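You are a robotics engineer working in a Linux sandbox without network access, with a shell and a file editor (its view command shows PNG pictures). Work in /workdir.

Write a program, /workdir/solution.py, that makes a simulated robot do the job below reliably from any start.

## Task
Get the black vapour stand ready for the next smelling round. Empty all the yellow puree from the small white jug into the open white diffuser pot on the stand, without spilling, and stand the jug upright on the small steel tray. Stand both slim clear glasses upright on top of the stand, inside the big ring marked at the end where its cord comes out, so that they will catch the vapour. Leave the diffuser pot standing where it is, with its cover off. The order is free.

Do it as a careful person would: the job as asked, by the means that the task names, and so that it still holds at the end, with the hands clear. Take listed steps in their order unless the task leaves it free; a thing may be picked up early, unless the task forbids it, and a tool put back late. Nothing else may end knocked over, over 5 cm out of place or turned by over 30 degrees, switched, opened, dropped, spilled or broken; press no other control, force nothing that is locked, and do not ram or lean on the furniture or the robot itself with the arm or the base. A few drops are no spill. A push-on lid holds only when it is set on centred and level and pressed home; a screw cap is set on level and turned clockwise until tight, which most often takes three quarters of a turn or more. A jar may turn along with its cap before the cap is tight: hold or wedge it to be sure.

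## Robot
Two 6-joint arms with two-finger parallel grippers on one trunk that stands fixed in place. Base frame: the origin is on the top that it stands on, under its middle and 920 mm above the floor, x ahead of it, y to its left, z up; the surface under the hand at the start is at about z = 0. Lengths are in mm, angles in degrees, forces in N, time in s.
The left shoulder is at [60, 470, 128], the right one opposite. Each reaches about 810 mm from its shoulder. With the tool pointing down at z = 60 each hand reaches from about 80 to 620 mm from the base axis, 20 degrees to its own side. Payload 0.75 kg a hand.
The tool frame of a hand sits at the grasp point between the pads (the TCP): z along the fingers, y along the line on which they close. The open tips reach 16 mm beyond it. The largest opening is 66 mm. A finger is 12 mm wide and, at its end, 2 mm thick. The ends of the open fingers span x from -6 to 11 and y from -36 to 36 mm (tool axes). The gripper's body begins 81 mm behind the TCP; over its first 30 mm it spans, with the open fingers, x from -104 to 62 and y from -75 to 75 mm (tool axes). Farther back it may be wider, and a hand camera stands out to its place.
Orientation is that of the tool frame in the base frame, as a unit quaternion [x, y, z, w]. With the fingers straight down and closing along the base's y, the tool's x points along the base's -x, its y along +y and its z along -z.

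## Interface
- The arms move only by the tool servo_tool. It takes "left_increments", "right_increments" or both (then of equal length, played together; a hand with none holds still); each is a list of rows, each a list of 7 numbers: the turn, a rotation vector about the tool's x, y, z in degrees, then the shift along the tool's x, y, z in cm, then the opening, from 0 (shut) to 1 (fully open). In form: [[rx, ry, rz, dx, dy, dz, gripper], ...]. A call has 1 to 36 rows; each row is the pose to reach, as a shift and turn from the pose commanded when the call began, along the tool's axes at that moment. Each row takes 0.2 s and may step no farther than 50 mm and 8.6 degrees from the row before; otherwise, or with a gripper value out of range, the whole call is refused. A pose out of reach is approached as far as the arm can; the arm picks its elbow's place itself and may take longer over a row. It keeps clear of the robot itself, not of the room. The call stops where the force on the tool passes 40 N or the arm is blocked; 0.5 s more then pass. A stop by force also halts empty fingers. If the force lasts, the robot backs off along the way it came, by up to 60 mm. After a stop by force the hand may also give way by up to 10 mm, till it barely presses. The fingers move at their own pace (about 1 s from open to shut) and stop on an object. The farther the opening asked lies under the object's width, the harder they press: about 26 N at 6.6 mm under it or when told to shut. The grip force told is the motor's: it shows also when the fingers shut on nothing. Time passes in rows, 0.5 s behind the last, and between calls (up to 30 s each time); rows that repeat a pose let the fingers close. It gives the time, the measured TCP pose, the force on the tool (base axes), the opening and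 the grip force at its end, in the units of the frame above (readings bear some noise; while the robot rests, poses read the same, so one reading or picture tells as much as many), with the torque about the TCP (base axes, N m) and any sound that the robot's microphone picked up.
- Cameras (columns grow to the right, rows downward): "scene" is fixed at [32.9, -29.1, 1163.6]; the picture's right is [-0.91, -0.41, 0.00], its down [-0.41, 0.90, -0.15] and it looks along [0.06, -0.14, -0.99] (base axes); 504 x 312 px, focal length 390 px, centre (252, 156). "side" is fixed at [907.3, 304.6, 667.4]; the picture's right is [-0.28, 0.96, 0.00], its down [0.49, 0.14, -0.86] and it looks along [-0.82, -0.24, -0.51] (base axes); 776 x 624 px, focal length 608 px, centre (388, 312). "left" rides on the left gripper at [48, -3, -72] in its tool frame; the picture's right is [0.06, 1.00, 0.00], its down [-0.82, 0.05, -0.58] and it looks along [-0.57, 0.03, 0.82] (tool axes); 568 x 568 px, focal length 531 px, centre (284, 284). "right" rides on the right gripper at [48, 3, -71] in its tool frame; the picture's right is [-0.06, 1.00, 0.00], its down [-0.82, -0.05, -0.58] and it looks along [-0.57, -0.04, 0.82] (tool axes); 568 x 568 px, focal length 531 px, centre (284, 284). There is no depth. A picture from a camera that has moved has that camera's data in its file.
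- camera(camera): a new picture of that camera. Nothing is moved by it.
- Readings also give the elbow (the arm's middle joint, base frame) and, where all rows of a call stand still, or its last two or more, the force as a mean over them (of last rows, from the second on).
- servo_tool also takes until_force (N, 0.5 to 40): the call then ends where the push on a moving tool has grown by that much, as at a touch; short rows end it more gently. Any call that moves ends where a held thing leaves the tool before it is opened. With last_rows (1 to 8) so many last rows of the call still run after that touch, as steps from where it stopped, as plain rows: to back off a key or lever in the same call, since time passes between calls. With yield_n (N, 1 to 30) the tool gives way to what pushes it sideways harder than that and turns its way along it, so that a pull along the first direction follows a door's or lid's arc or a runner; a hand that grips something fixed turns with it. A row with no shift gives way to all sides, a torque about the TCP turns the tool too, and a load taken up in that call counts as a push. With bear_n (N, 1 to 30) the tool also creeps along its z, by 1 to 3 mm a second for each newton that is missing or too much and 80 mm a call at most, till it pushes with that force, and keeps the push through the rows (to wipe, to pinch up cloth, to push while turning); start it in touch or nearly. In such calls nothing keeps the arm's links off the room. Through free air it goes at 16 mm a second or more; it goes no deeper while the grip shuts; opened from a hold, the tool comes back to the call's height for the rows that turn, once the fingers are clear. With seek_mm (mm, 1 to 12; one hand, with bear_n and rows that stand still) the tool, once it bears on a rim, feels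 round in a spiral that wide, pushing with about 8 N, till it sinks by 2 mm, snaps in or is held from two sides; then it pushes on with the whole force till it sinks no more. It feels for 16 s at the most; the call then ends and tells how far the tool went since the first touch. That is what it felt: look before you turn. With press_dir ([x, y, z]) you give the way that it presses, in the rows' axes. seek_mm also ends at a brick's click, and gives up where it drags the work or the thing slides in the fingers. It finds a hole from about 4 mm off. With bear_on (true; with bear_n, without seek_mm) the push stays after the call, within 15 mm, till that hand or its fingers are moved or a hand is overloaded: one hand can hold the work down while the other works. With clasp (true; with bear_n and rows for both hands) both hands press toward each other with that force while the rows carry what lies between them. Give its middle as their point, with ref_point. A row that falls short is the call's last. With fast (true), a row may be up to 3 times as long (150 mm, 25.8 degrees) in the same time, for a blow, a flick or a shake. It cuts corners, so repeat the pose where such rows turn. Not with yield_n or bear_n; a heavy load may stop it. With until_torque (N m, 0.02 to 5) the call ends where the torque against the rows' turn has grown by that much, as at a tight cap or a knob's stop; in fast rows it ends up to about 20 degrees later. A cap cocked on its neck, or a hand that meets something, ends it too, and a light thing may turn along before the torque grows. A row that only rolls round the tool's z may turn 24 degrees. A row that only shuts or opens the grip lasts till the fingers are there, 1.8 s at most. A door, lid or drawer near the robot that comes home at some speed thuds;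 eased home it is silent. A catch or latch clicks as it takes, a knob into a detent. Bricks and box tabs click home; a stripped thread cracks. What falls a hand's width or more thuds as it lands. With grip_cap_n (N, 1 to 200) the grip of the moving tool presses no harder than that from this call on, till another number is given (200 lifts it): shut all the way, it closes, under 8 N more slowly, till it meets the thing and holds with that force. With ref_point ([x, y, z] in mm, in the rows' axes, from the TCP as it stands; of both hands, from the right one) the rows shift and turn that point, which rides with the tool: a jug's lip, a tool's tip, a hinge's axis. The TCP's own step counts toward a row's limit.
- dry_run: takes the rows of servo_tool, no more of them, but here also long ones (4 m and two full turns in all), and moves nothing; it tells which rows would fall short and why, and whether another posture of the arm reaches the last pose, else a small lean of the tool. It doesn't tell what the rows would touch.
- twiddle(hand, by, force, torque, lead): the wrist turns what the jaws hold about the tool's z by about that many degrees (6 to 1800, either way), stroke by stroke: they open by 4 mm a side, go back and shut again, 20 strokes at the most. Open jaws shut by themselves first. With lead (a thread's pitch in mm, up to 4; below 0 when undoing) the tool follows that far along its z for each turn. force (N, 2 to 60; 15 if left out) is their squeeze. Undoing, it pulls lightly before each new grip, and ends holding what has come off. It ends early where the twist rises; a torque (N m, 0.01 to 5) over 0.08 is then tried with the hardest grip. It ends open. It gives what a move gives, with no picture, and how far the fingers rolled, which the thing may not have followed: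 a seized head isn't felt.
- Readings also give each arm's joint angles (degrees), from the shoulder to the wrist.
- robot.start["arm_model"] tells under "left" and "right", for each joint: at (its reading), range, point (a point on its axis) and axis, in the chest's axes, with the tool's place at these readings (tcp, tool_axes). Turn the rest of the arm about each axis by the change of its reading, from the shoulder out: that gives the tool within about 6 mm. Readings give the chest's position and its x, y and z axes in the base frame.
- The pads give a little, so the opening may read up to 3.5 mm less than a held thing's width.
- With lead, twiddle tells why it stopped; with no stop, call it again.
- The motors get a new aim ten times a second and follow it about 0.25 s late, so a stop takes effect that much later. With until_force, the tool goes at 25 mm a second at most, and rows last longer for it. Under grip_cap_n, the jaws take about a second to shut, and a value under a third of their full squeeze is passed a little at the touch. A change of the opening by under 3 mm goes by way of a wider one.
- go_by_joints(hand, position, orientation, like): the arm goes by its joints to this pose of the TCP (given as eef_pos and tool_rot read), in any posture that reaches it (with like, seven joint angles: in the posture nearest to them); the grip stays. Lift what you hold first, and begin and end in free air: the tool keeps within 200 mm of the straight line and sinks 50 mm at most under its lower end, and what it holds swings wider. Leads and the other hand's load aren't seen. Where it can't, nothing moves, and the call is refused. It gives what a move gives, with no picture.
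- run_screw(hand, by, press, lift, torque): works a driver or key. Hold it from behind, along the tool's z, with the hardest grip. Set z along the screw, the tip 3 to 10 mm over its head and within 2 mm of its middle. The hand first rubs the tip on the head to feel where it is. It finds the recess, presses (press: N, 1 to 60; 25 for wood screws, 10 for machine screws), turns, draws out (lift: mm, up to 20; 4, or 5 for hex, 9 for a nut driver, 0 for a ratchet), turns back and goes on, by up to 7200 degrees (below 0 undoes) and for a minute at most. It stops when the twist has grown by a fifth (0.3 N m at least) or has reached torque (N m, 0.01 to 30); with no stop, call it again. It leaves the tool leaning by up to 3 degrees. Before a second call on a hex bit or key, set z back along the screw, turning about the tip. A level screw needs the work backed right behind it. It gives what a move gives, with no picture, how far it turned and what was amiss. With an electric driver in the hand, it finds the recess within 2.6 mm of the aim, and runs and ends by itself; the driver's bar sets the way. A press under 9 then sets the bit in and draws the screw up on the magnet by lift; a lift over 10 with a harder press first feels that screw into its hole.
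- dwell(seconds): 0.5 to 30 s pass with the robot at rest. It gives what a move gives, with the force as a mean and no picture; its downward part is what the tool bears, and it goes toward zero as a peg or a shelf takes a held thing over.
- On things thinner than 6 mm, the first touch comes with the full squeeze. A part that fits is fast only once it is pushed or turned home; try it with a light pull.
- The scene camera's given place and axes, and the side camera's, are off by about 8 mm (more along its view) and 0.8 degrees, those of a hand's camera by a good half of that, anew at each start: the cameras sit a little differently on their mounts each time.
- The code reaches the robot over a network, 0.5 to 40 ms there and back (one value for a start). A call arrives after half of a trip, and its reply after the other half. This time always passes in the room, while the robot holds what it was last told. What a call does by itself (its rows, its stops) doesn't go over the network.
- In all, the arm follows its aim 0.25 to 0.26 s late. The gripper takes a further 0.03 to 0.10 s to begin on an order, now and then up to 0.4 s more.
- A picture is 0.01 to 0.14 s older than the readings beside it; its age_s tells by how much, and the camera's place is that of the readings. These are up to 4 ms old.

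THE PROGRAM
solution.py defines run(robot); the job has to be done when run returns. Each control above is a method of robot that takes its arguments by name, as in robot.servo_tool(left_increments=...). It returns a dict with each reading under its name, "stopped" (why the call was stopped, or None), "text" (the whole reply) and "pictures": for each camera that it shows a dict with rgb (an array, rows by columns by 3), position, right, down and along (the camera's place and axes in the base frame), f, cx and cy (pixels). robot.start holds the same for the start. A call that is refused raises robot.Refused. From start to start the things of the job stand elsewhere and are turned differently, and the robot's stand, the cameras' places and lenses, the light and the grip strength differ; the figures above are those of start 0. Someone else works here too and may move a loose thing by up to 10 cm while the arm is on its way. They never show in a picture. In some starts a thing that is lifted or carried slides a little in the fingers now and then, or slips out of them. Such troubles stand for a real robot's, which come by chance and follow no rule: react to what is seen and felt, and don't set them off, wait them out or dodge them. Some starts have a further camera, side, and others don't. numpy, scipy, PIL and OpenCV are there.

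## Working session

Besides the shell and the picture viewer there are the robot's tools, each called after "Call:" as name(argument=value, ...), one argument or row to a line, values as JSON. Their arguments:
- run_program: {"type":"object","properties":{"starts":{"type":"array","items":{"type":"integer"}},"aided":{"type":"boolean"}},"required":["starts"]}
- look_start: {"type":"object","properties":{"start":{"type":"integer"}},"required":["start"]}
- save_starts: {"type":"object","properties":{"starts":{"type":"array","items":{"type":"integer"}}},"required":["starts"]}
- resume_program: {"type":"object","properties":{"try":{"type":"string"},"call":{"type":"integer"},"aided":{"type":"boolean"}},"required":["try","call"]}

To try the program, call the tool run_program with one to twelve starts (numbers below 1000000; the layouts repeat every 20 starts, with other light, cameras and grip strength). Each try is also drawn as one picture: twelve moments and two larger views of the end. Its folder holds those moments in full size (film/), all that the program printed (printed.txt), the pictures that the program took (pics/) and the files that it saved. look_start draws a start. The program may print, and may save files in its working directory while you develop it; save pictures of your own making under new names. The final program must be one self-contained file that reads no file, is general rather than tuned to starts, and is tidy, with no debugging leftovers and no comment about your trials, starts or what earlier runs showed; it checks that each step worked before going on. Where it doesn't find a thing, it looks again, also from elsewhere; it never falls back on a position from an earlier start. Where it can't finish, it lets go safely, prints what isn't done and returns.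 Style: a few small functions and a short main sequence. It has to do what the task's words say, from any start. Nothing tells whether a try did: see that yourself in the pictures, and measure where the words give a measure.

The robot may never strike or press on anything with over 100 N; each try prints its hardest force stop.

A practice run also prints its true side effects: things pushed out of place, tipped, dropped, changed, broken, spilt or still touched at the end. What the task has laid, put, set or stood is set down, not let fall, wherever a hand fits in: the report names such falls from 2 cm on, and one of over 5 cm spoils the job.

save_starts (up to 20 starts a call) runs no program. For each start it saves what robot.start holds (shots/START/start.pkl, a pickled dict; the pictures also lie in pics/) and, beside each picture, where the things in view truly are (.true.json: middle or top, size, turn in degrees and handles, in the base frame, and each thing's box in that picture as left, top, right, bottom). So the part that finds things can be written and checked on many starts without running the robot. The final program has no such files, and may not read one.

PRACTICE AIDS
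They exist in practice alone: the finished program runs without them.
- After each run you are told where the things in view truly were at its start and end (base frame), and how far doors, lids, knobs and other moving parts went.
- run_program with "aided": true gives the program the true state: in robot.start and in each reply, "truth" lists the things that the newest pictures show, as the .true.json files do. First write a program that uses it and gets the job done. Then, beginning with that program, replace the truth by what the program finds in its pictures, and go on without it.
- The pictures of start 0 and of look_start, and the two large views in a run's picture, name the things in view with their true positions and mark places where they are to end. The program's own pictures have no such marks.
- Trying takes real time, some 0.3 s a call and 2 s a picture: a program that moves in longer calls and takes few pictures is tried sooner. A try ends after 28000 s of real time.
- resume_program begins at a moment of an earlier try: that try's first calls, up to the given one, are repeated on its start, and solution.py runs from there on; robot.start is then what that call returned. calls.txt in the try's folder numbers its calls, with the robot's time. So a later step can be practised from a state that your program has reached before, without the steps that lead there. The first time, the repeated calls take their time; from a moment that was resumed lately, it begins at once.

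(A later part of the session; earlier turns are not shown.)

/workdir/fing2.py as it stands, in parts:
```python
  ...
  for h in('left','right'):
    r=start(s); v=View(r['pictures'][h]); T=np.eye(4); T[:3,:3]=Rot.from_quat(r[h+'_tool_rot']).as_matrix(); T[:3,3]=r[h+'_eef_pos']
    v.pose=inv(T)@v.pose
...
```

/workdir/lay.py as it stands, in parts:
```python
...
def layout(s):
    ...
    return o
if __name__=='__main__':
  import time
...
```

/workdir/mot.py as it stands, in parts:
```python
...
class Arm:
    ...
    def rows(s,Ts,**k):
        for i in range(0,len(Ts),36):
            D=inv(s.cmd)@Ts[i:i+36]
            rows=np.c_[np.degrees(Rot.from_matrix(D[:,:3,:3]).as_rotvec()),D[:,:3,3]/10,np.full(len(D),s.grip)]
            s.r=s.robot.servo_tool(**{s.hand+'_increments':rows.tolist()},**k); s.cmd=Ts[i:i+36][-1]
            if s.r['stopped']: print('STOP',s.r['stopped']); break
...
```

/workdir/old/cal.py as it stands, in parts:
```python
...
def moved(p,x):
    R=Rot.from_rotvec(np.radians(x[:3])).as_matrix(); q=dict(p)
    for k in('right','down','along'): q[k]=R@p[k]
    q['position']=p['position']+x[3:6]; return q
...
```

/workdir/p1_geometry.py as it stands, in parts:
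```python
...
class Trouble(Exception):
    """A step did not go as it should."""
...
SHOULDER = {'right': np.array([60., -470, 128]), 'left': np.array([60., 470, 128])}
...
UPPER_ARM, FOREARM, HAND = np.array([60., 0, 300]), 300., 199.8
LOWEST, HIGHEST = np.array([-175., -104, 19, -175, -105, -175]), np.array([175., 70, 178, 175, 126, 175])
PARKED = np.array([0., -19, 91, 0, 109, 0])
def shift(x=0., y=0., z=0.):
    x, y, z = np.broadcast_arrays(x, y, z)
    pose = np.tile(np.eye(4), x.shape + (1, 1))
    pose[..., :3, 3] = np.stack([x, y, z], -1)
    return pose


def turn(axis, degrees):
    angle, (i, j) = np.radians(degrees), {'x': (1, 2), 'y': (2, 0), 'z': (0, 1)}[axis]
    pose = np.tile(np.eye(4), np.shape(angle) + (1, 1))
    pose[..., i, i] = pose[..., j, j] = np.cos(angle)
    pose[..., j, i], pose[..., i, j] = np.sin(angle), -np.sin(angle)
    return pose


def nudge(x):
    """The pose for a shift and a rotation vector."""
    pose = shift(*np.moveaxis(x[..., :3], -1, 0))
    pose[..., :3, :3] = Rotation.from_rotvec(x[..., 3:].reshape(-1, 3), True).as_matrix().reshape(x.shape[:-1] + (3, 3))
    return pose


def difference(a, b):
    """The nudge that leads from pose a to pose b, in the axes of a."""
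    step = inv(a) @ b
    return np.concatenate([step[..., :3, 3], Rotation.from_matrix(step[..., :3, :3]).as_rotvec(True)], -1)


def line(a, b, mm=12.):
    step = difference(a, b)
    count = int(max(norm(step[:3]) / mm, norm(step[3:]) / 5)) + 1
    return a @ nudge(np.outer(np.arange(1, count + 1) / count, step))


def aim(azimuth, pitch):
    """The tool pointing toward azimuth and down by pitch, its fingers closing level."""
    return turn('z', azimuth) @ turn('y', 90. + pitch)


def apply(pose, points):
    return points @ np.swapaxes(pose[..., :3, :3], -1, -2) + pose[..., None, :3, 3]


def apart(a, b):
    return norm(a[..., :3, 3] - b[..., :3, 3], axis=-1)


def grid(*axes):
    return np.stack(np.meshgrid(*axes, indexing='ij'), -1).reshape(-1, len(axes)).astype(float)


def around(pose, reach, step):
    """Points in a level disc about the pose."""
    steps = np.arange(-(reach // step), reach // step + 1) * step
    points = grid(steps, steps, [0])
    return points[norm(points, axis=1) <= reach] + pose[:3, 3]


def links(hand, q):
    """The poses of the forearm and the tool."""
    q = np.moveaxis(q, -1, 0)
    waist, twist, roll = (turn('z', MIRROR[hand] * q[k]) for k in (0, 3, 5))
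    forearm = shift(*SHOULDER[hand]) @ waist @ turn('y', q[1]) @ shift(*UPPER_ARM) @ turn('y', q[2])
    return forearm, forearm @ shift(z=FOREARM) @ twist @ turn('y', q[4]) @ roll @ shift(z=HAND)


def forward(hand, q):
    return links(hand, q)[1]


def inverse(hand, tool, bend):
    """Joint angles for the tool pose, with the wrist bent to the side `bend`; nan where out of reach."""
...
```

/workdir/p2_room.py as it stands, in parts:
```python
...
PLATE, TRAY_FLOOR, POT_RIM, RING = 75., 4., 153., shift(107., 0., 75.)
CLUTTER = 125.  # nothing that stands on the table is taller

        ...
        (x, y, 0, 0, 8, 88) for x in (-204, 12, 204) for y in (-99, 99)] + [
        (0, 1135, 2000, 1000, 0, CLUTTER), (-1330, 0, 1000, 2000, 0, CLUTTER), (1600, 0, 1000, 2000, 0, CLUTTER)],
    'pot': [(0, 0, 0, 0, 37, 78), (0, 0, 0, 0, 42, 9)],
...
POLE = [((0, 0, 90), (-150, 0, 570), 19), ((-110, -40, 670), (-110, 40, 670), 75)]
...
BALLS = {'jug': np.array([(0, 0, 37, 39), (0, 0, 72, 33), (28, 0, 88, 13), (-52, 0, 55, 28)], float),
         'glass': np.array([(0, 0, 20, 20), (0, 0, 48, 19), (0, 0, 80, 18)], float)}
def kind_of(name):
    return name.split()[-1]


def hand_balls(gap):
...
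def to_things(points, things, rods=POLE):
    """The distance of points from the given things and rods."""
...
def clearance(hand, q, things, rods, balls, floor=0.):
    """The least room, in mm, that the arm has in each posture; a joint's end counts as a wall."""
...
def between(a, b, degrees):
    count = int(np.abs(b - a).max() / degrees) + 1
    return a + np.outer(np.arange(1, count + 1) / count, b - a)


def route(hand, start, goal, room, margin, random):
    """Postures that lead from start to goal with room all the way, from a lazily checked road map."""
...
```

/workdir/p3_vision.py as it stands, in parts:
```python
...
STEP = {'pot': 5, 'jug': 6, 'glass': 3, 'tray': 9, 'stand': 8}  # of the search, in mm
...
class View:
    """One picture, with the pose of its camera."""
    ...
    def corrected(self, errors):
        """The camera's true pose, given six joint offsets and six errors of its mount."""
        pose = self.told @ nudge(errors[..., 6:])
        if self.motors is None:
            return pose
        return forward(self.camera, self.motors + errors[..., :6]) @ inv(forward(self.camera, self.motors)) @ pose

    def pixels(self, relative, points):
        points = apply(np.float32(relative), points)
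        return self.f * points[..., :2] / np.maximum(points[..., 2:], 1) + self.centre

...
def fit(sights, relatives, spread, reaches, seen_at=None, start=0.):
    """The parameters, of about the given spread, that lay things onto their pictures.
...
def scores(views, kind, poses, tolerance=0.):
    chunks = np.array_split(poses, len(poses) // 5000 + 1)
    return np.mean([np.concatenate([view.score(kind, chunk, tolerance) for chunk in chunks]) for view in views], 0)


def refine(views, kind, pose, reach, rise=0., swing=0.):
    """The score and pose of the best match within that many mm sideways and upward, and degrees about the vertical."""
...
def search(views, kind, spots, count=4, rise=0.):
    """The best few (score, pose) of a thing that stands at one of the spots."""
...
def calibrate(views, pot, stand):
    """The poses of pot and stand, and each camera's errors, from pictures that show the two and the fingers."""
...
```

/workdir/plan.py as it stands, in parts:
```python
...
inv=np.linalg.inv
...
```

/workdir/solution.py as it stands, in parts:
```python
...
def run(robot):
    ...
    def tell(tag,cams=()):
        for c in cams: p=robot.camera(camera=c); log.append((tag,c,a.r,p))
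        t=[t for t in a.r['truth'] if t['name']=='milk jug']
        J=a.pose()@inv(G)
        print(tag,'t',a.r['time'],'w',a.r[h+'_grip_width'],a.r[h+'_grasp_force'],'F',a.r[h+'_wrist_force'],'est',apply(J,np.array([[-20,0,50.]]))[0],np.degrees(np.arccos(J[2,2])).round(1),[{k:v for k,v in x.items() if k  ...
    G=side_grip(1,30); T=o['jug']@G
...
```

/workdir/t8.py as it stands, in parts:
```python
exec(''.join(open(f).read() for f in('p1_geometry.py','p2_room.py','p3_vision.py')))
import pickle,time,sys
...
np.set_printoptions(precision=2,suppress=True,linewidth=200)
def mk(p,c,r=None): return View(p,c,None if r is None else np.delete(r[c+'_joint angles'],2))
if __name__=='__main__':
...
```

```bash
cd /workdir && python3 - <<'E'
s=open('p2_room.py').read()
s=s.replace("""(0, 1135, 2000, 1000, 0, CLUTTER), (-1330, 0, 1000, 2000, 0, CLUTTER), (1600, 0, 1000, 2000, 0, CLUTTER)],""","""(0, 1235, 2000, 1000, 0, CLUTTER), (-1450, 0, 1000, 2000, 0, CLUTTER), (1610, 0, 1000, 2000, 0, CLUTTER),
        (-200, 200, 30, 20, 50, CLUTTER)],""").replace("CLUTTER = 125.","CLUTTER = 115.")
open('p2_room.py','w').write(s)
E
cat > p4_arm.py <<'E'
# ---------------------------------------------------------------- moving the arms

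class Cell:
    """The robot, and what is known of the things about it."""

    def __init__(self, robot):
        self.robot, self.reading, self.random = robot, robot.start, np.random.default_rng(0)
        self.fixed = [camera for camera in ('scene', 'side') if camera in robot.start['pictures']]
        self.errors = {camera: np.zeros(12) for camera in (*self.fixed, *SHOULDER)}
        self.things, self.margin = {'robot': np.eye(4)}, 50
        self.arms = [Arm(self, hand) for hand in SHOULDER]

    def call(self, control, **arguments):
        try:
            self.reading = getattr(self.robot, control)(**arguments)
        except self.robot.Refused as refusal:
            raise Trouble(f'{control} was refused: {refusal}') from None
        return self.reading['stopped']

    def view(self, camera, motors=None):
        view = View(self.robot.camera(camera=camera)['pictures'][camera], camera, motors)
        view.pose = view.corrected(self.errors[camera])
        return view

    def without(self, *names):
        return {name: pose for name, pose in self.things.items() if name not in names}


class Arm:
    """One arm. Its poses and joint angles are true ones: the joint offsets are taken off when it is commanded."""

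    def __init__(self, cell, hand):
        self.cell, self.hand = cell, hand
        self.opening, self.held, self.grip = 1., None, None
        self.command, self.bias = self.told(), np.zeros(6)

    def read(self, what):
        return self.cell.reading[f'{self.hand}_{what}']

    def motors(self):
        return np.delete(self.read('joint angles'), 2)

    def offsets(self):
        return self.cell.errors[self.hand][:6]

    def joints(self):
        return self.motors() + self.offsets()

    def told(self):
        return nudge(np.r_[self.read('eef_pos'), Rotation.from_quat(self.read('tool_rot')).as_rotvec(True)])

    def pose(self):
        return forward(self.hand, self.joints()) @ inv(forward(self.hand, self.motors())) @ self.told()

    def view(self):
        return self.cell.view(self.hand, self.motors())

    def other(self):
        return next(arm for arm in self.cell.arms if arm is not self)

    def room(self, q, gap=66., load=None, grip=None, without=(), floor=0., other=PARKED):
        """The clearance in postures q, carrying the thing `load` by `grip`, with the other arm in posture `other`."""
        balls = hand_balls(gap)
        if load:
            filling = BALLS[kind_of(load)]
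            balls = np.vstack([balls, np.c_[apply(inv(grip), filling[:, :3]), filling[:, 3]]])
        forearm, tool = links(self.other().hand, other)
        wrist, palm = apply(tool, np.array([(0, 0, -HAND), (0, 0, -80)]))
        rods = POLE + [(SHOULDER[self.other().hand], forearm[:3, 3], 50), (forearm[:3, 3], wrist, 45), (wrist, palm, 110)]
        return clearance(self.hand, q, self.cell.without(load, *without), rods, balls, floor)

    def postures(self, paths, **room):
        """Joint angles along tool paths for both bends of the wrist, and the least room on each path."""
        q = np.stack([inverse(self.hand, paths, bend) for bend in (1, -1)])
        jerk = np.abs(np.diff(q, axis=-2)).max((-1, -2), initial=0)
        steady = (jerk < 45) & (np.abs(q[..., 4]).min(-1) > 14) & ((q > LOWEST) & (q < HIGHEST)).all((-1, -2))
        least = np.full(steady.shape, -99.)
        least[steady] = self.room(q[steady], **room).min(-1)
        return q, least

    def way_to(self, goal, start, load=None, grip=None):
        def room(q):
            free = self.room(q, 66 * self.opening, load, grip, floor=CLUTTER, other=self.other().joints())
            if load:
                upright = (forward(self.hand, q) @ inv(grip))[..., 2, 2] > np.cos(np.radians(30))
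                free = np.where(upright, free, -99)
            return free
        return route(self.hand, start, goal, room, self.cell.margin, self.cell.random)

    def travel(self, goal):
        """Go to a posture above everything that stands on the table, the other arm having made way."""
        if np.abs(goal - PARKED).max() > 0 and np.abs(self.other().joints() - PARKED).max() > 12:
            self.other().travel(PARKED)
        path = self.way_to(goal, self.joints(), self.held, self.grip)
        for q in np.vstack([between(a, b, 40) for a, b in zip(path, path[1:])]) - self.offsets():
            self.command, self.bias = forward(self.hand, q), np.zeros(6)
            self.watch(self.cell.call('go_by_joints', hand=self.hand, position=self.command[:3, 3].tolist(),
                                      orientation=Rotation.from_matrix(self.command[:3, :3]).as_quat().tolist(),
                                      like=np.insert(q, 2, 0).tolist()))

    def watch(self, stopped):
        if stopped:
            self.command, self.bias = self.told(), np.zeros(6)
            raise Trouble(f'the {self.hand} arm was stopped: {stopped}')

    def rows(self, commands, **options):
        for start in range(0, len(commands), 36):
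            steps = difference(self.command, commands[start:start + 36])
            rows = np.c_[steps[:, 3:], steps[:, :3] / 10, np.full(len(steps), self.opening)]
            stopped = self.cell.call('servo_tool', **{f'{self.hand}_increments': rows.tolist()}, **options)
            self.command = commands[start:start + 36][-1]
            self.watch(stopped)

    def commands(self, poses):
        """What to command so that the soft arm gets to these poses."""
        commands = forward(self.hand, inverse(self.hand, poses, np.sign(self.joints()[4])) - self.offsets())
        if np.isnan(commands).any():
            raise Trouble(f'a place is out of the {self.hand} arm\'s reach')
        commands[..., :3, 3] += self.bias[:3]
        commands[..., :3, :3] = nudge(self.bias)[:3, :3] @ commands[..., :3, :3]
        return commands

    def follow(self, poses):
        commands = self.commands(poses)
        self.rows(np.vstack([line(self.command, commands[0]), commands[1:]]))

    def slide(self, pose, mm=15.):
        self.rows(line(self.command, self.commands(pose), mm))

    def settle(self, pose, within=1.5):
        """Lean the command against sag and friction till the tool is at the pose."""
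        for _ in range(5):
            error = difference(self.pose(), pose).reshape(2, 3) @ self.pose()[:3, :3].T
            if norm(error[0]) < within and norm(error[1]) < within:
                return
            self.bias = self.bias + .7 * error.ravel().clip(-15, 15)
            self.slide(pose)

    def jaws(self, opening):
        self.opening = opening
        self.rows(np.stack([self.command] * 3))


E
cat > p5_job.py <<'E'
# ---------------------------------------------------------------- looking

EYE, GAZE = np.array([47., 0, -72]), np.array([-.454, 0, .891])  # a hand camera, and a line of sight between the fingers
TOP = {'pot': 77, 'jug': 100, 'glass': 98, 'tray': 4}
SURE = {'pot': .35, 'jug': .36, 'glass': .27, 'tray': .3, 'stand': .17}  # scores that chance doesn't reach


def viewpoints(arm, point):
    """Postures from which the hand's camera sees the point, and how poor the view from each is."""
    azimuth, pitch, distance = grid(range(0, 360, 15), (75, 90, 105, 120), (240, 300, 370, 450)).T
    tools = shift(*point) @ aim(azimuth, pitch) @ shift(*-(EYE + distance[:, None] * GAZE).T)
    q = inverse(arm.hand, tools, 1)
    rays = point + np.linspace(.2, 1, 12)[:, None] * (apply(tools, EYE[None]) - point)
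    hidden = (30 - to_things(rays, arm.cell.things).min(1)).clip(0)
    usable = arm.room(q, floor=CLUTTER) > arm.cell.margin
    return q[usable], (distance / 100 + np.abs(pitch - 100) / 20 + hidden / 8)[usable]


def look_at(cell, point, whim=0.):
    """A picture of the point by the hand that sees it best; with whim, from a place of chance."""
    options = []
    for arm in cell.arms:
        q, poorness = viewpoints(arm, point)
        costs = poorness + np.abs(q - arm.joints()).max(1) / 100 + whim * cell.random.random(len(q))
        options += [(cost, arm, posture) for cost, posture in zip(costs, q)]
    if options:
        _, arm, posture = min(options, key=lambda option: option[0])
        arm.travel(posture)
        return arm.view()


def covers(view, points):
    """Which points lie well within the picture, clear of the fingers and not too far off."""
    u, v = np.moveaxis(view.pixels(inv(view.pose), points) - view.centre, -1, 0) / view.f
    rays = view.pose[:3, 3] - points
    return ((np.abs(u) < np.where(v < -.2, .44, .24)) & (np.abs(v) < .42)
            & (norm(rays, axis=1) < 480) & (rays[:, 2] > .55 * norm(rays, axis=1)))


def first_views(cell):
    """Pictures in which to seek the stand: from the fixed cameras, then from the hands, all round."""
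    yield from map(cell.view, cell.fixed)
    for x, y in grid((300, -200, 50), (0, -250, 250)):
        yield look_at(cell, np.array([x, y, POT_RIM]))


def find_stand(cell):
    """Roughly where the pot and the stand under it are."""
    for view in filter(None, first_views(cell)):
        for _, pot in search([view], 'pot', around(shift(z=PLATE), 700, STEP['pot']), 4, 0 if view.motors is None else 25)[:2]:
            score, stand = search([view], 'stand', around(pot @ shift(z=-PLATE), 215, STEP['stand']))[0]
            if score > SURE['stand']:
                return shift(*pot[:2, 3], PLATE), shift(z=-stand[2, 3]) @ stand
    raise Trouble('the stand with the pot was not seen')


def take_bearings(cell):
    """Find pot and stand, and by looking at them from varied postures, the errors of arms and cameras."""
    pot, stand = find_stand(cell)
    cell.things.update(pot=pot, stand=stand)
    views = [cell.view(camera) for camera in cell.fixed]
    for arm in reversed(cell.arms):
        q, poorness = viewpoints(arm, pot[:3, 3] + (0, 0, TOP['pot']))
        visited = [arm.joints()]
        for _ in range(4 if len(q) else 0):
            novelty = norm((q[:, None] - visited) * (1, 1, 1, 1.5, 1.5, .5), axis=2).min(1)
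            visited.append(q[(novelty - 12 * poorness).argmax()])
            arm.travel(visited[-1])
            views.append(arm.view())
    for view in views:
        view.pose = view.told
    things, errors = calibrate(views, pot, stand)
    if np.median([scores([view], 'stand', things['stand'][None]) for view in views]) < .25:
        raise Trouble('the pictures of the stand do not agree')
    cell.things.update(things)
    cell.errors.update(errors)
    cell.margin = 25


def free_spots(cell, name, near, reach):
    """Places on the level of `near`, within reach of it, where the thing could be standing."""
    spots = around(near, reach, STEP[kind_of(name)])
    return spots[to_things(spots + (0, 0, 20), cell.without(name, 'tray')) > 15]


def seek(cell, name, spots):
    """Look at the spots with the hands, in their order, till the thing shows; then round again from elsewhere."""
    kind = kind_of(name)
    top = (0, 0, TOP[kind])
    for whim in (0, 4):
        left = spots
        while len(left):
            view, seen = look_at(cell, left[0] + top, whim), norm(left - left[0], axis=1) < 40
            if view:
                seen |= covers(view, left + top)
                score, pose = search([view], kind, left[seen])[0]
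                if score > .7 * SURE[kind] and (score < SURE[kind] or norm(pose[:3, 3] - left[0]) > 40):
                    view = look_at(cell, pose[:3, 3] + top, whim + 2) or view
                    score, pose = search([view], kind, around(pose, 30, STEP[kind]), 2)[0]
                if score > SURE[kind]:
                    cell.things[name] = pose
                    return pose
            left = left[~seen]
    raise Trouble(f'the {name} was not seen')


def find(cell, name, views=None):
    """Find a thing on the table: from where it last was outward, else where the fixed cameras suggest."""
    kind, last = kind_of(name), cell.things.pop(name, None)
    spots = free_spots(cell, name, cell.things['stand'] @ shift(100, -150), 600)
    spots = spots[apply(inv(cell.things['stand']), spots)[:, 1] > -400]
    if last is None:
        hints = search(views or [cell.view(camera) for camera in cell.fixed], kind, spots, 8)
        order = np.min([norm(spots - pose[:3, 3], axis=1) + 12 * k for k, (_, pose) in enumerate(hints)], 0)
    else:
        order = norm(spots - last[:3, 3], axis=1)
    return seek(cell, name, spots[order.argsort()])


def glance(cell, name):
    """Follow a big thing with the fixed cameras, in case it has been moved."""
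    kind, last = kind_of(name), cell.things[name]
    views = [cell.view(camera) for camera in cell.fixed]
    score, pose = search(views, kind, around(last, 130, STEP[kind]))[0]
    if apart(pose, last) > 6 and score > max(.8 * SURE[kind], refine(views, kind, last, 4)[0] + .05):
        cell.things[name] = pose
    return apart(cell.things[name], last) > 0


# ---------------------------------------------------------------- picking up and setting down

BACK, HIGH, LIFT = 80., 200., 165.  # how far a hand backs off, and how high it and its load then rise
OPENING, WIDTH = {'jug': .5, 'glass': 1.}, {'jug': (5, 18), 'glass': (27, 41)}
ENOUGH, AMPLE = 5., 20.  # clearances


def raised(poses, height):
    return shift(z=(height - poses[..., 2, 3]).clip(0)) @ poses


def way_in(tools):
    """The tool's way down from above, and in along its own axis."""
    before = tools @ shift(z=-BACK)
    return np.stack([raised(before, HIGH), raised(before, HIGH - 50), before, tools @ shift(z=-BACK / 2), tools], -3)


def access(arm, name, places, grip):
    """For each bend of the wrist and place: the room to take or leave the thing there, and the postures above it."""
    gap = 66 * OPENING[kind_of(name)]
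    empty, room = arm.postures(way_in(places @ grip), gap=gap, without=[name])
    ups = np.stack([shift(z=35.) @ places, raised(places, LIFT - 50), raised(places, LIFT)], -3) @ grip
    loaded, loaded_room = arm.postures(ups, gap=gap / 2, load=name, grip=grip)
    return np.minimum(room, loaded_room), empty[..., 0, :], loaded[..., -1, :]


def best(merits):
    return np.unravel_index(merits.argmax(), merits.shape)


def grasp(arm, name, place, grip, above):
    """Come down by the posture `above`, make sure the thing is still at its place, and shut the fingers on it."""
    kind, tool = kind_of(name), place @ grip
    arm.travel(above)
    arm.jaws(OPENING[kind])
    arm.slide(tool @ shift(z=-BACK), 20)
    arm.settle(tool @ shift(z=-BACK), 3)
    look = 'handle' if kind == 'jug' and grip[2, 2] > -.7 else kind
    score, seen = refine([arm.view()], look, place, 6)
    if score < .15:
        raise Trouble(f'the {name} is no longer where it was')
    arm.slide(tool @ shift(z=-20.), 12)
    arm.settle(tool @ shift(z=-20.), 2.5)
    arm.slide(tool, 7)
    arm.settle(tool)
    arm.grip = inv(place) @ arm.pose()
    arm.grip = arm.grip @ shift(y=difference(arm.grip, grip)[1])
    arm.jaws(0)
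    arm.held = name
    check_hold(arm)


def check_hold(arm):
    narrow, wide = WIDTH[kind_of(arm.held)]
    if not narrow < arm.read('grip_width') < wide:
        name, arm.held = arm.held, None
        raise Trouble(f'the {name} is not in the fingers')


def lift(arm):
    place = arm.pose() @ inv(arm.grip)
    arm.slide(shift(z=30.) @ place @ arm.grip, 6)
    check_hold(arm)
    arm.slide(raised(place, LIFT) @ arm.grip)
    check_hold(arm)


def set_down(arm, place):
    """Lower the load till it stops sinking on the place."""
    tool = place @ arm.grip
    arm.slide(shift(z=20.) @ tool)
    arm.settle(shift(z=20.) @ tool, 2)
    check_hold(arm)
    arm.slide(shift(z=8.) @ tool, 4)
    for depth in range(4, -20, -4):
        height = arm.pose()[2, 3]
        arm.slide(shift(z=float(depth)) @ tool, 2)
        if height - arm.pose()[2, 3] < 1.2 and height < tool[2, 3] + 15:
            return
    raise Trouble(f'the {arm.held} met no ground')


def let_go(arm):
    """Open the fingers, back out and rise."""
    if arm.held:
        arm.cell.things[arm.held] = level(arm.pose() @ inv(arm.grip))
        arm.jaws(OPENING[kind_of(arm.held)])
        arm.held = None
    if arm.pose()[2, 3] < HIGH - 20:
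        tool, arm.bias = arm.pose(), np.zeros(6)
        arm.slide(tool @ shift(z=-BACK), 10)
        arm.slide(raised(tool @ shift(z=-BACK), HIGH), 20)
    arm.jaws(1)


def level(pose):
    return shift(*pose[:3, 3]) @ turn('z', np.degrees(np.arctan2(pose[1, 0], pose[0, 0])))


# ---------------------------------------------------------------- the jug

LIP, TILTS = np.array([39., 0, 99]), np.arange(0, 131, 5.)
HOLDS = [(shift(-71, 0, 65) @ aim(90 * side, pitch) @ shift(-2, 0, -2), abs(pitch - 30) / 2)
         for side in (1, -1) for pitch in (30, 22, 38)]  # one finger through the handle, and how little each is liked
PINCHES = [shift(-55, 0, 88) @ aim(0, pitch) @ turn('z', roll) for pitch in (90, 70, 105, 50) for roll in (0, 180)]
YAW = np.arange(0, 360, 10.)


def pouring(pot, azimuths):
    """The jug's poses as it tips about its lip, which comes down over the pot's mouth."""
    height = np.interp(TILTS, (0, 45, 70, 140), (115, 55, 22, 18)) + POT_RIM
    back = np.interp(TILTS, (0, 70, 100, 140), (30, 12, 8, 0))
    return shift(*pot[:2, 3]) @ turn('z', azimuths)[..., None, :, :] @ shift(-back, 0, height) @ turn('y', TILTS) @ shift(*-LIP)


def pour_access(arm, grip):
    """For each bend and azimuth: the room to pour, and the posture in which it begins."""
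    tools = pouring(arm.cell.things['pot'], YAW)[:, ::2] @ grip
    q, room = arm.postures(tools, gap=12, load='jug', grip=grip, without=['pot'])
    return np.minimum(room, arm.postures(tools, gap=12, without=['jug'])[1]), q[..., 0, :]


def tray_places(cell):
    return shift(*cell.things['tray'][:2, 3], TRAY_FLOOR) @ turn('z', YAW)


def jug_holds(cell, places):
    """For each arm and hold: the merit of taking the jug at the places, given that it must pour and reach the tray."""
    for arm in cell.arms:
        for grip, dislike in HOLDS:
            later = np.minimum(pour_access(arm, grip)[0].max(1), access(arm, 'jug', tray_places(cell), grip)[0].max(1))
            if later.max() > ENOUGH:
                room, above, _ = access(arm, 'jug', places, grip)
                room = np.minimum(room, later.max())
                merit = room.clip(max=AMPLE) - dislike - 3 * (later < AMPLE)[:, None]
                yield np.where(room > ENOUGH, merit, -99), arm, grip, above


def turn_jug(cell):
    """Pinch the top of the handle and slide the jug round on the table, to where a hand can take it."""
    jug = cell.things['jug']
    moves = grid((0, -45, 45), (0, -45, 45), [0], [0], [0], range(-150, 151, 15))
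    places = jug @ nudge(moves)
    merits = np.max([np.full(len(places), -99)] + [merit.max(0) for merit, *_ in jug_holds(cell, places)], 0)
    merits = merits - norm(moves * (.12, .12, 0, 0, 0, .04), axis=1)
    for k in np.argsort(-merits)[:min(40, (merits > -50).sum())]:
        path = jug @ nudge(np.outer(np.linspace(0, 1, 10), moves[k]))
        for arm in cell.arms:
            for grip in PINCHES:
                q, room = arm.postures(way_in(path[[0, -1]] @ grip), gap=33, without=['jug'])
                room = np.minimum(room.min(1), arm.postures(path @ grip, gap=12, load='jug', grip=grip, floor=-50)[1])
                if room.max() > 2 * ENOUGH:
                    grasp(arm, 'jug', jug, grip, q[room.argmax(), 0, 0])
                    arm.follow(jug @ nudge(np.outer(np.linspace(0, 1, 36), moves[k])) @ arm.grip)
                    return let_go(arm)
    raise Trouble('no hand can take the jug where it stands')


def take_jug(cell):
    """Take the jug by its handle, turning it first where it must be."""
    for _ in range(3):
        jug = cell.things['jug']
        options = list(jug_holds(cell, jug[None]))
        if options and max(option[0].max() for option in options) > ENOUGH:
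            merit, arm, grip, above = max(options, key=lambda option: option[0].max())
            grasp(arm, 'jug', jug, grip, above[best(merit)])
            lift(arm)
            return arm
        turn_jug(cell)
        find(cell, 'jug')
    raise Trouble('the jug could not be turned to a hand')


def carry(arm, room, postures):
    """Carry the load to the nearest of the roomy postures that it can get to upright; gives that one's index."""
    merit = np.where(room > ENOUGH, room.clip(max=AMPLE) - np.abs(postures - arm.joints()).max(-1) / 15, -99)
    for _ in range(4):
        k = best(merit)
        if merit[k] > -99:
            try:
                arm.way_to(postures[k], arm.joints(), arm.held, arm.grip)
            except Trouble:
                merit[np.abs(postures - postures[k]).max(-1) < 30] = -99
            else:
                arm.travel(postures[k])
                check_hold(arm)
                return k[1]
    raise Trouble(f'the {arm.held} cannot be brought to its place')


def feel_jug(arm):
    """See by the handle how the jug now lies in the fingers."""
    view, pivot = arm.view(), shift(*arm.grip[:3, 3])
    jug = arm.pose() @ inv(arm.grip) @ pivot
    poses = jug @ nudge(grid(np.arange(-3, 3.1), np.arange(-8, 8.1, 2), np.arange(-10, 10.1), [0], np.arange(-12, 12.1, 1.5), [0]))
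    jug = poses[scores([view], 'handle', poses @ inv(pivot), .7).argmax()]
    spread = np.array([2, 3, 3, 2, 4, 1.])
    jug = jug @ nudge(fit([(view, 'handle')], lambda x: [inv(view.pose) @ jug @ nudge(x) @ inv(pivot)], spread, (9, 6, 4))) @ inv(pivot)
    if scores([view], 'handle', jug[None])[0] > .15:
        arm.grip = inv(jug) @ arm.pose()


def pour(cell, arm):
    glance(cell, 'pot')
    azimuth = YAW[carry(arm, *pour_access(arm, arm.grip))]
    feel_jug(arm)
    tools = pouring(cell.things['pot'], azimuth) @ arm.grip
    for stage in np.split(tools, np.searchsorted(TILTS, (50, 75, 90, 105, 120))):
        arm.follow(stage)
        arm.settle(stage[-1], 3)
    cell.call('dwell', seconds=6)
    arm.follow(tools[::-1])


def empty_jug(cell):
    arm = take_jug(cell)
    feel_jug(arm)
    pour(cell, arm)
    glance(cell, 'tray')
    places = tray_places(cell)
    room, _, above = access(arm, 'jug', places, arm.grip)
    place = places[carry(arm, room, above)]
    feel_jug(arm)
    set_down(arm, place)
    let_go(arm)


# ---------------------------------------------------------------- the glasses

GLASS_GRIPS = [(shift(z=72) @ aim(0, pitch) @ turn('z', roll) @ shift(-3), (90 - pitch) / 6 + roll / 90)
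               for pitch in (90, 75, 60, 45) for roll in (0, 180)]
GLASS_YAW = np.arange(0, 360, 20.)


def ring_places(cell, name):
    """Places for a glass well inside the ring, clear of what stands there, and how little each is liked."""
    ring = cell.things['stand'] @ RING
    radius, angle = grid((0, 30, 50, 62, 72), range(0, 360, 20)).T
    spots = ring @ turn('z', angle) @ shift(radius)
    gap = to_things(spots[:, None, :3, 3] + (0, 0, 40), cell.without(name, 'stand'))[:, 0] - 20
    keep = (gap > 10) & ((radius > 0) | (angle == 0))
    dislike = (radius - 50).clip(0) / 4 + (25 - gap).clip(0) / 3
    return (spots[keep, None] @ turn('z', GLASS_YAW)).reshape(-1, 4, 4), np.repeat(dislike[keep], len(GLASS_YAW))


def stand_glass(cell, name):
    picks, (places, dislikes) = cell.things[name] @ turn('z', GLASS_YAW), ring_places(cell, name)
    options = []
    for arm in cell.arms:
        for grip, dislike in GLASS_GRIPS:
            room, above, _ = access(arm, name, picks, grip)
            if room.max() > ENOUGH and AMPLE - dislike > max([option[0] for option in options], default=-99):
                later = access(arm, name, places, grip)[0]
                later = np.where(later > ENOUGH, later.clip(max=AMPLE) - dislikes, -999).max(1)
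                merit = (room.clip(max=AMPLE) + later[:, None]) / 2 - dislike - np.abs(above[..., [3, 5]]).sum(-1) / 100
                k = best(np.where(room > ENOUGH, merit, -999))
                options.append((merit[k], arm, grip, picks[k[1]], above[k]))
    merit, arm, grip, pick, above = max(options, key=lambda option: option[0], default=[-999] * 5)
    if merit < -99:
        raise Trouble(f'no hand can bring the {name} to the ring')
    grasp(arm, name, pick, grip, above)
    lift(arm)
    room, _, above = access(arm, name, places, arm.grip)
    set_down(arm, places[carry(arm, np.where(room > ENOUGH, np.maximum(room.clip(max=AMPLE) - dislikes, ENOUGH + .1), room), above)])
    let_go(arm)


# ---------------------------------------------------------------- the job

def run(robot):
    cell = Cell(robot)
    take_bearings(cell)
    views = [cell.view(camera) for camera in cell.fixed]
    for name in ('tray', 'jug', 'first glass', 'second glass'):
        find(cell, name, views)
    empty_jug(cell)
    for name in ('first glass', 'second glass'):
        find(cell, name)
        stand_glass(cell, name)
    for arm in cell.arms:
        arm.travel(PARKED)
E
cat > dbg.py <<'E'


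# ================= development tracing (not part of the final program)
import time as _time, pickle as _pickle, functools as _ft, traceback as _tb, os as _os
np.set_printoptions(precision=1, suppress=True, linewidth=220)
_S = {'cell': None, 'views': [], 'depth': 0, 't0': _time.time(), 'truth': {}, 'n': 0}
def _say(*a): print('%5.0f %4.0f #%d' % (_S['cell'].reading['time'] if _S['cell'] else 0, _time.time() - _S['t0'], _S['n']), ' ' * _S['depth'], *a)
def _p(T): return '(%.1f %.1f %.1f y%.0f t%.1f)' % (*T[:3, 3], np.degrees(np.arctan2(T[1, 0], T[0, 0])), np.degrees(np.arccos(min(1, T[2, 2]))))
def _f(a):
    if isinstance(a, np.ndarray): return _p(a) if a.shape == (4, 4) else str(a) if a.size <= 12 else 'arr%d' % len(a)
    if isinstance(a, Arm): return a.hand
    if isinstance(a, View): return '%s@%d' % (a.camera, a.number)
    if isinstance(a, (list, tuple)): return '[' + ' '.join(_f(x) for x in a[:3]) + ']'
    if isinstance(a, (float, np.floating)): return '%.2f' % a
    if isinstance(a, dict): return ' '.join('%s=%s' % (k, _f(v)) for k, v in a.items())
    return '' if isinstance(a, Cell) else str(a)
def _trace(owner, name, enter=False, after=None, quiet_inside=False):
    get = (lambda: owner[name]) if isinstance(owner, dict) else (lambda: getattr(owner, name))
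    try: f = get()
    except (KeyError, AttributeError): return
    @_ft.wraps(f)
    def g(*a, **k):
        if _S.get('quiet'): return f(*a, **k)
        if enter: _say('>', name, *map(_f, a))
        _S['depth'] += enter; _S['quiet'] = quiet_inside
        try: r = f(*a, **k)
        except Trouble as e:
            if enter: _say('!', name, e)
            raise
        finally: _S['depth'] -= enter; _S['quiet'] = False
        if after: _say(name, after(r, *a))
        elif not enter: _say(name, *map(_f, a), '->', _f(r))
        return r
    owner.__setitem__(name, g) if isinstance(owner, dict) else setattr(owner, name, g)
_G = globals()
for _n in 'take_bearings find seek glance grasp lift set_down let_go turn_jug take_jug pour empty_jug stand_glass recover check_jug check_glass'.split(): _trace(_G, _n, True)
_trace(_G, 'search', quiet_inside=True); _trace(_G, 'refine'); _trace(_G, 'calibrate', quiet_inside=True, after=lambda r, *a: _f(r[0]) + ' ' + _f(r[1]))
_trace(Arm, 'travel', after=lambda r, a, q: '%s %s at %s' % (a.hand, q, a.pose()[:3, 3]))
_trace(Arm, 'settle', after=lambda r, a, p, *x: 'err %s bias %s' % (difference(a.pose(), p), a.bias))
_trace(Arm, 'jaws', after=lambda r, a, o: 'w %s f %s' % (a.read('grip_width'), a.read('grasp_force')))
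_trace(Arm, 'slide', after=lambda r, a, p, *x: 'to %s err %s F %s w %s' % (p[:3, 3], a.pose()[:3, 3] - p[:3, 3], a.read('wrist_force'), a.read('grip_width')))
_trace(_G, 'feel_jug', after=lambda r, a: 'grip %s jug %s' % (difference(np.eye(4), a.grip)[:3], _p(a.pose() @ inv(a.grip))))
def _truth(r):
    for t in r.get('truth') or []:
        if t['name'] in ('milk jug', 'aroma glass', 'mist diffuser', 'catch tray'):
            key = (t['name'], tuple(t.get('centre', t.get('top'))), t.get('yaw'), t.get('tilt'))
            if key not in _S['truth']:
                _S['truth'][key] = 1; _say('   TRUTH', *key)
_init, _call, _view = Cell.__init__, Cell.call, Cell.view
def _i(self, robot):
    _init(self, robot); _S['cell'] = self
    camera = robot.camera
    class R:
        def __getattr__(s, n): return getattr(robot, n)
        def camera(s, **k): r = camera(**k); _S['n'] += 1; _truth(r); return r
    self.robot = R()
def _c(self, control, **k):
    r = _call(self, control, **k); _S['n'] += 1
    if r: _say('STOPPED', self.reading['text'][:600])
    for l in self.reading['text'].split('\n'):
        if any(w in l.lower() for w in ('sound', 'hear', 'thud', 'short')): _say('TEXT', l[:200])
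    return r
def _v(self, camera, motors=None):
    v = _view(self, camera, motors); v.number = len(_S['views'])
    _S['views'].append(dict(camera=camera, motors=motors, told=v.told, pose=v.pose, f=v.f, centre=v.centre, jpg=cv2.imencode('.png', v.rgb[..., ::-1])[1], things=dict(self.things),
                            held=[(a.held, a.grip, a.pose()) for a in self.arms if a.held]))
    return v
Cell.__init__, Cell.call, Cell.view = _i, _c, _v
_run = run
def run(robot):
    try: _run(robot)
    except Exception: _tb.print_exc(); print(_tb.format_exc())
    _say('END', _f(_S['cell'].things))
    _pickle.dump(dict(views=_S['views'], errors=_S['cell'].errors, things=_S['cell'].things), open('log.pkl', 'wb'))
E
cat > build.sh <<'E'
#!/bin/bash
cd /workdir
cat p1_geometry.py p2_room.py p3_vision.py p4_arm.py p5_job.py > sol.py
if [ "$1" = final ]; then cp sol.py solution.py; else cat sol.py dbg.py > solution.py; fi
python3 -m py_compile solution.py && wc -l sol.py
E
chmod +x build.sh; ./build.sh
cat > fake.py <<'E'
"""Kinematic stand-in for planning tests."""
import sys,time,sol
from sol import *
from dev import start
from lay import layout
np.set_printoptions(precision=0,suppress=True,linewidth=200)
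class Fake:
    class Refused(Exception): pass
    def __init__(s,n):
        s.start=dict(start(n)); s.r=dict(s.start); s.calls=0; s.q={h:np.delete(s.r[h+'_joint angles'],2) for h in SHOULDER}; s.path=0
    def put(s,h,q):
        s.path+=np.abs(q-s.q[h]).max(); s.q[h]=q; T=forward(h,q); s.r=dict(s.r); s.calls+=1
        s.r.update({h+'_joint angles':np.insert(q,2,0),h+'_eef_pos':T[:3,3],h+'_tool_rot':Rotation.from_matrix(T[:3,:3]).as_quat(),'stopped':None}); return s.r
    def go_by_joints(s,hand,position,orientation,like): return s.put(hand,np.delete(like,2))
    def dwell(s,seconds): return s.r
    def servo_tool(s,**k):
        h=[h for h in SHOULDER if h+'_increments' in k][0]; rows=np.array(k[h+'_increments']); T=forward(h,s.q[h])@nudge(np.c_[rows[:,3:6]*10,rows[:,:3]])
        q=inverse(h,T,np.sign(s.q[h][4]))
        if not ((q>LOWEST)&(q<HIGHEST)).all(): print('   LIMIT',q[[0,-1]])
        return s.put(h,q[-1])
def setup(n,jitter=0):
    r=Fake(n); c=Cell(r); o=layout(n); c.margin=25; rng=np.random.default_rng(n)
    c.things.update({'stand':o['stand'],'pot':o['pot'],'tray':o['tray'],'jug':o['jug'],'first glass':o['glass1'],'second glass':o['glass2']})
    if jitter:
        name=['jug','first glass','second glass','tray','jug'][(n//20)%5]
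        for _ in range(100):
            a=rng.uniform(0,7); P=shift(np.cos(a)*jitter,np.sin(a)*jitter)@c.things[name]
            pts=apply(P,np.array({'jug':[(0,0,5),(-40,0,50)],'tray':[(0,0,5)],'glass':[(0,0,5)]}[kind_of(name)],float))
            if to_things(pts,c.without(name)).min()>{'jug':50,'tray':95,'glass':35}[kind_of(name)] and apply(inv(o['stand']),pts)[0,1]>-330: c.things[name]=P; break
    return r,c
log=[]
sol.check_hold=lambda a:None; sol.feel_jug=lambda a:None; sol.glance=lambda *a:False; sol.find=lambda *a:None; sol.refine=lambda v,k,p,*a:(1,p); Arm.view=lambda s:None
def _down(arm,place): arm.slide(place@arm.grip); log.append('put r%.0f q%s'%(apart(place,arm.cell.things['stand']@RING),arm.joints()[3:]))
sol.set_down=_down
_g=sol.grasp
def _grasp(arm,name,place,grip,above): _g(arm,name,place,grip,above); log.append('| %s %s p%.0f c%.0f q%s'%(arm.hand[0],name[:3],np.degrees(np.arcsin(-grip[2,2])),arm.room(arm.joints()[None],66*OPENING[kind_of(name)],without=[name])[0],arm.joints()[3:]))
sol.grasp=_grasp
if __name__=='__main__':
  for n in eval(sys.argv[1]):
    r,c=setup(n%40,0) if len(sys.argv)<3 else setup(n,float(sys.argv[2])); log.clear(); t0=time.time()
    try:
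        empty_jug(c)
        for g in('first glass','second glass'): stand_glass(c,g)
        for a in c.arms: a.travel(PARKED)
    except Trouble as e: log.append('TROUBLE %s'%e)
    print(n,*log,'calls',r.calls,'%.0fs'%(time.time()-t0))
E
export OMP_NUM_THREADS=1; python3 fake.py 'range(10)' > /tmp/o1 2>&1 & python3 fake.py 'range(10,20)' > /tmp/o2 2>&1; wait; cat /tmp/o1 /tmp/o2
```

```text
1005 sol.py
0 | r jug p90 c67 q[   0.   61. -101.] | r jug p30 c39 q[  81.   60. -148.] put r234 q[-93. -56.  36.] | r fir p90 c20 q[-0. 64. 87.] put r50 q[ 0. 87. 64.] | l sec p75 c44 q[-4. 43. 13.] put r72 q[ 2. 69. -8.] calls 88 5s
1 | r jug p30 c49 q[  55.   77. -148.] put r373 q[107. -65. -33.] | l fir p90 c24 q[-0. 62.  8.] put r50 q[-0. 82. -9.] | l sec p90 c55 q[  0.  58. -10.] put r50 q[-0. 89. 46.] calls 77 3s
2 | r jug p30 c49 q[  46.   83. -151.] put r261 q[ 104.   46. -144.] | l fir p90 c29 q[  0.  63. -12.] put r50 q[ -0.  76. -31.] | l sec p90 c55 q[-0. 58.  4.] put r62 q[  0.  79. -42.] calls 67 3s
3 | r jug p90 c67 q[-0. 61. 90.] | r jug p30 c40 q[-125.   41.  154.] put r281 q[ 109.   45. -148.] | l fir p90 c23 q[-0. 64.  5.] put r50 q[ -0.  78. -10.] | l sec p90 c55 q[-0. 58.  6.] put r50 q[ 0. 81. 43.] calls 85 6s
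4 | r jug p30 c33 q[-111.   43.  146.] put r236 q[-127.   36.  150.] | l fir p90 c10 q[  0.  69. -53.] put r50 q[  0.  83. -64.] | l sec p90 c36 q[-0. 62.  6.] put r50 q[  0.  81. -17.] calls 68 8s
5 | r jug p30 c49 q[-78.  62. 147.] put r303 q[-90.  53. 140.] | l fir p90 c29 q[-0. 68. 64.] put r50 q[-0. 83. 55.] | l sec p90 c24 q[-0. 61. 15.] put r50 q[ -0.  85. -16.] calls 72 5s
6 | r jug p38 c44 q[  29.   85. -157.] put r246 q[  59.   65. -139.] | r fir p90 c22 q[   0.   64. -102.] put r72 q[   0.   89. -100.] | l sec p90 c24 q[-0. 60. 58.] put r72 q[  0.  88. 108.] calls 73 5s
7 | l jug p90 c35 q[-0. 61. -4.] | l jug p30 c25 q[  52.   81. -146.] put r300 q[-95. -58.  35.] | l fir p90 c21 q[-0. 60. 18.] put r50 q[ -0.  84. -21.] | l sec p90 c24 q[-0. 64.  5.] put r30 q[ 0. 87. 51.] calls 99 7s
8 | r jug p38 c40 q[  72.   55. -135.] put r258 q[-106.   25.  127.] | l fir p90 c36 q[-0. 61.  9.] put r50 q[ 0. 80. -8.] | l sec p90 c55 q[-0. 57.  6.] put r50 q[-0. 82. 21.] calls 75 3s
9 | r jug p38 c33 q[  23.   89. -161.] put r289 q[  93.   36. -128.] | l fir p90 c24 q[  0.  65. -15.] put r62 q[  0.  90. -61.] | l sec p75 c22 q[-17.  50.  73.] put r50 q[-3. 72. 11.] calls 72 2s
10 | r jug p90 c62 q[-0. 62. 94.] | r jug p30 c49 q[-75.  64. 147.] put r246 q[ 104.   48. -147.] | l fir p90 c20 q[-0. 71. 60.] put r72 q[-0. 80. 34.] | l sec p90 c48 q[-0. 58. -4.] put r72 q[  0.  85. -75.] calls 81 7s
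11 | r jug p30 c49 q[-62.  72. 148.] put r262 q[-73.  65. 147.] | l fir p90 c21 q[ -0.  62. 111.] put r50 q[  0.  86. 137.] | l sec p90 c17 q[-0. 58. 54.] put r72 q[-0. 89. 44.] calls 69 5s
12 | r jug p30 c35 q[  56.   80. -139.] put r315 q[  89.   53. -137.] | l fir p90 c25 q[  0.  63. -11.] put r50 q[  0.  83. -11.] | l sec p90 c21 q[-0. 59. 45.] put r50 q[ 0. 78. 79.] calls 67 4s
13 | r jug p90 c30 q[  0.  64. -93.] | r jug p30 c25 q[-40.  89. 152.] put r348 q[-78.  62. 146.] | r fir p90 c32 q[ 0. 59.  1.] put r50 q[  0.  74. -38.] | r sec p90 c20 q[-0. 64. 87.] put r50 q[ 0. 79. 58.] calls 93 7s
14 | r jug p30 c49 q[  59.   74. -149.] put r269 q[  70.   66. -147.] | l fir p90 c22 q[ -0.  61. 137.] put r50 q[  0.  82. 149.] | l sec p90 c54 q[ 0. 58. -9.] put r72 q[ 0. 89. 44.] calls 72 2s
15 | r jug p30 c49 q[-60.  74. 146.] put r272 q[-69.  67. 147.] | l fir p90 c17 q[-0. 62. 57.] put r50 q[-0. 82. 73.] | l sec p90 c42 q[-0. 57.  3.] put r50 q[ -0.  90. -42.] calls 67 5s
16 | r jug p30 c41 q[ 107.   44. -144.] put r246 q[ 127.   33. -148.] | l fir p90 c23 q[-0. 63.  7.] put r50 q[-0. 79. -7.] | l sec p90 c28 q[-0. 57. 53.] put r50 q[ 0. 83.  3.] calls 71 4s
17 | r jug p30 c44 q[ 117.   43. -151.] put r210 q[ 126.   34. -148.] | l fir p90 c23 q[-0. 64. 87.] put r50 q[-0. 76. 71.] | l sec p90 c22 q[-0. 58. 15.] put r72 q[  0.  83. -47.] calls 68 3s
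18 | r jug p30 c49 q[  95.   53. -146.] put r343 q[ 61. -41. -29.] | l fir p90 c31 q[   0.   70. -100.] put r50 q[  0.  80. -75.] | l sec p90 c55 q[ 0. 58. -5.] put r72 q[-0. 79. 37.] calls 67 3s
19 | r jug p30 c49 q[-54.  80. 145.] put r295 q[-91.  54. 143.] | l fir p90 c22 q[-0. 76. 26.] put r50 q[-0. 90. 18.] | l sec p90 c26 q[-0. 65. 86.] put r50 q[-0. 89. 26.] calls 74 3s
```

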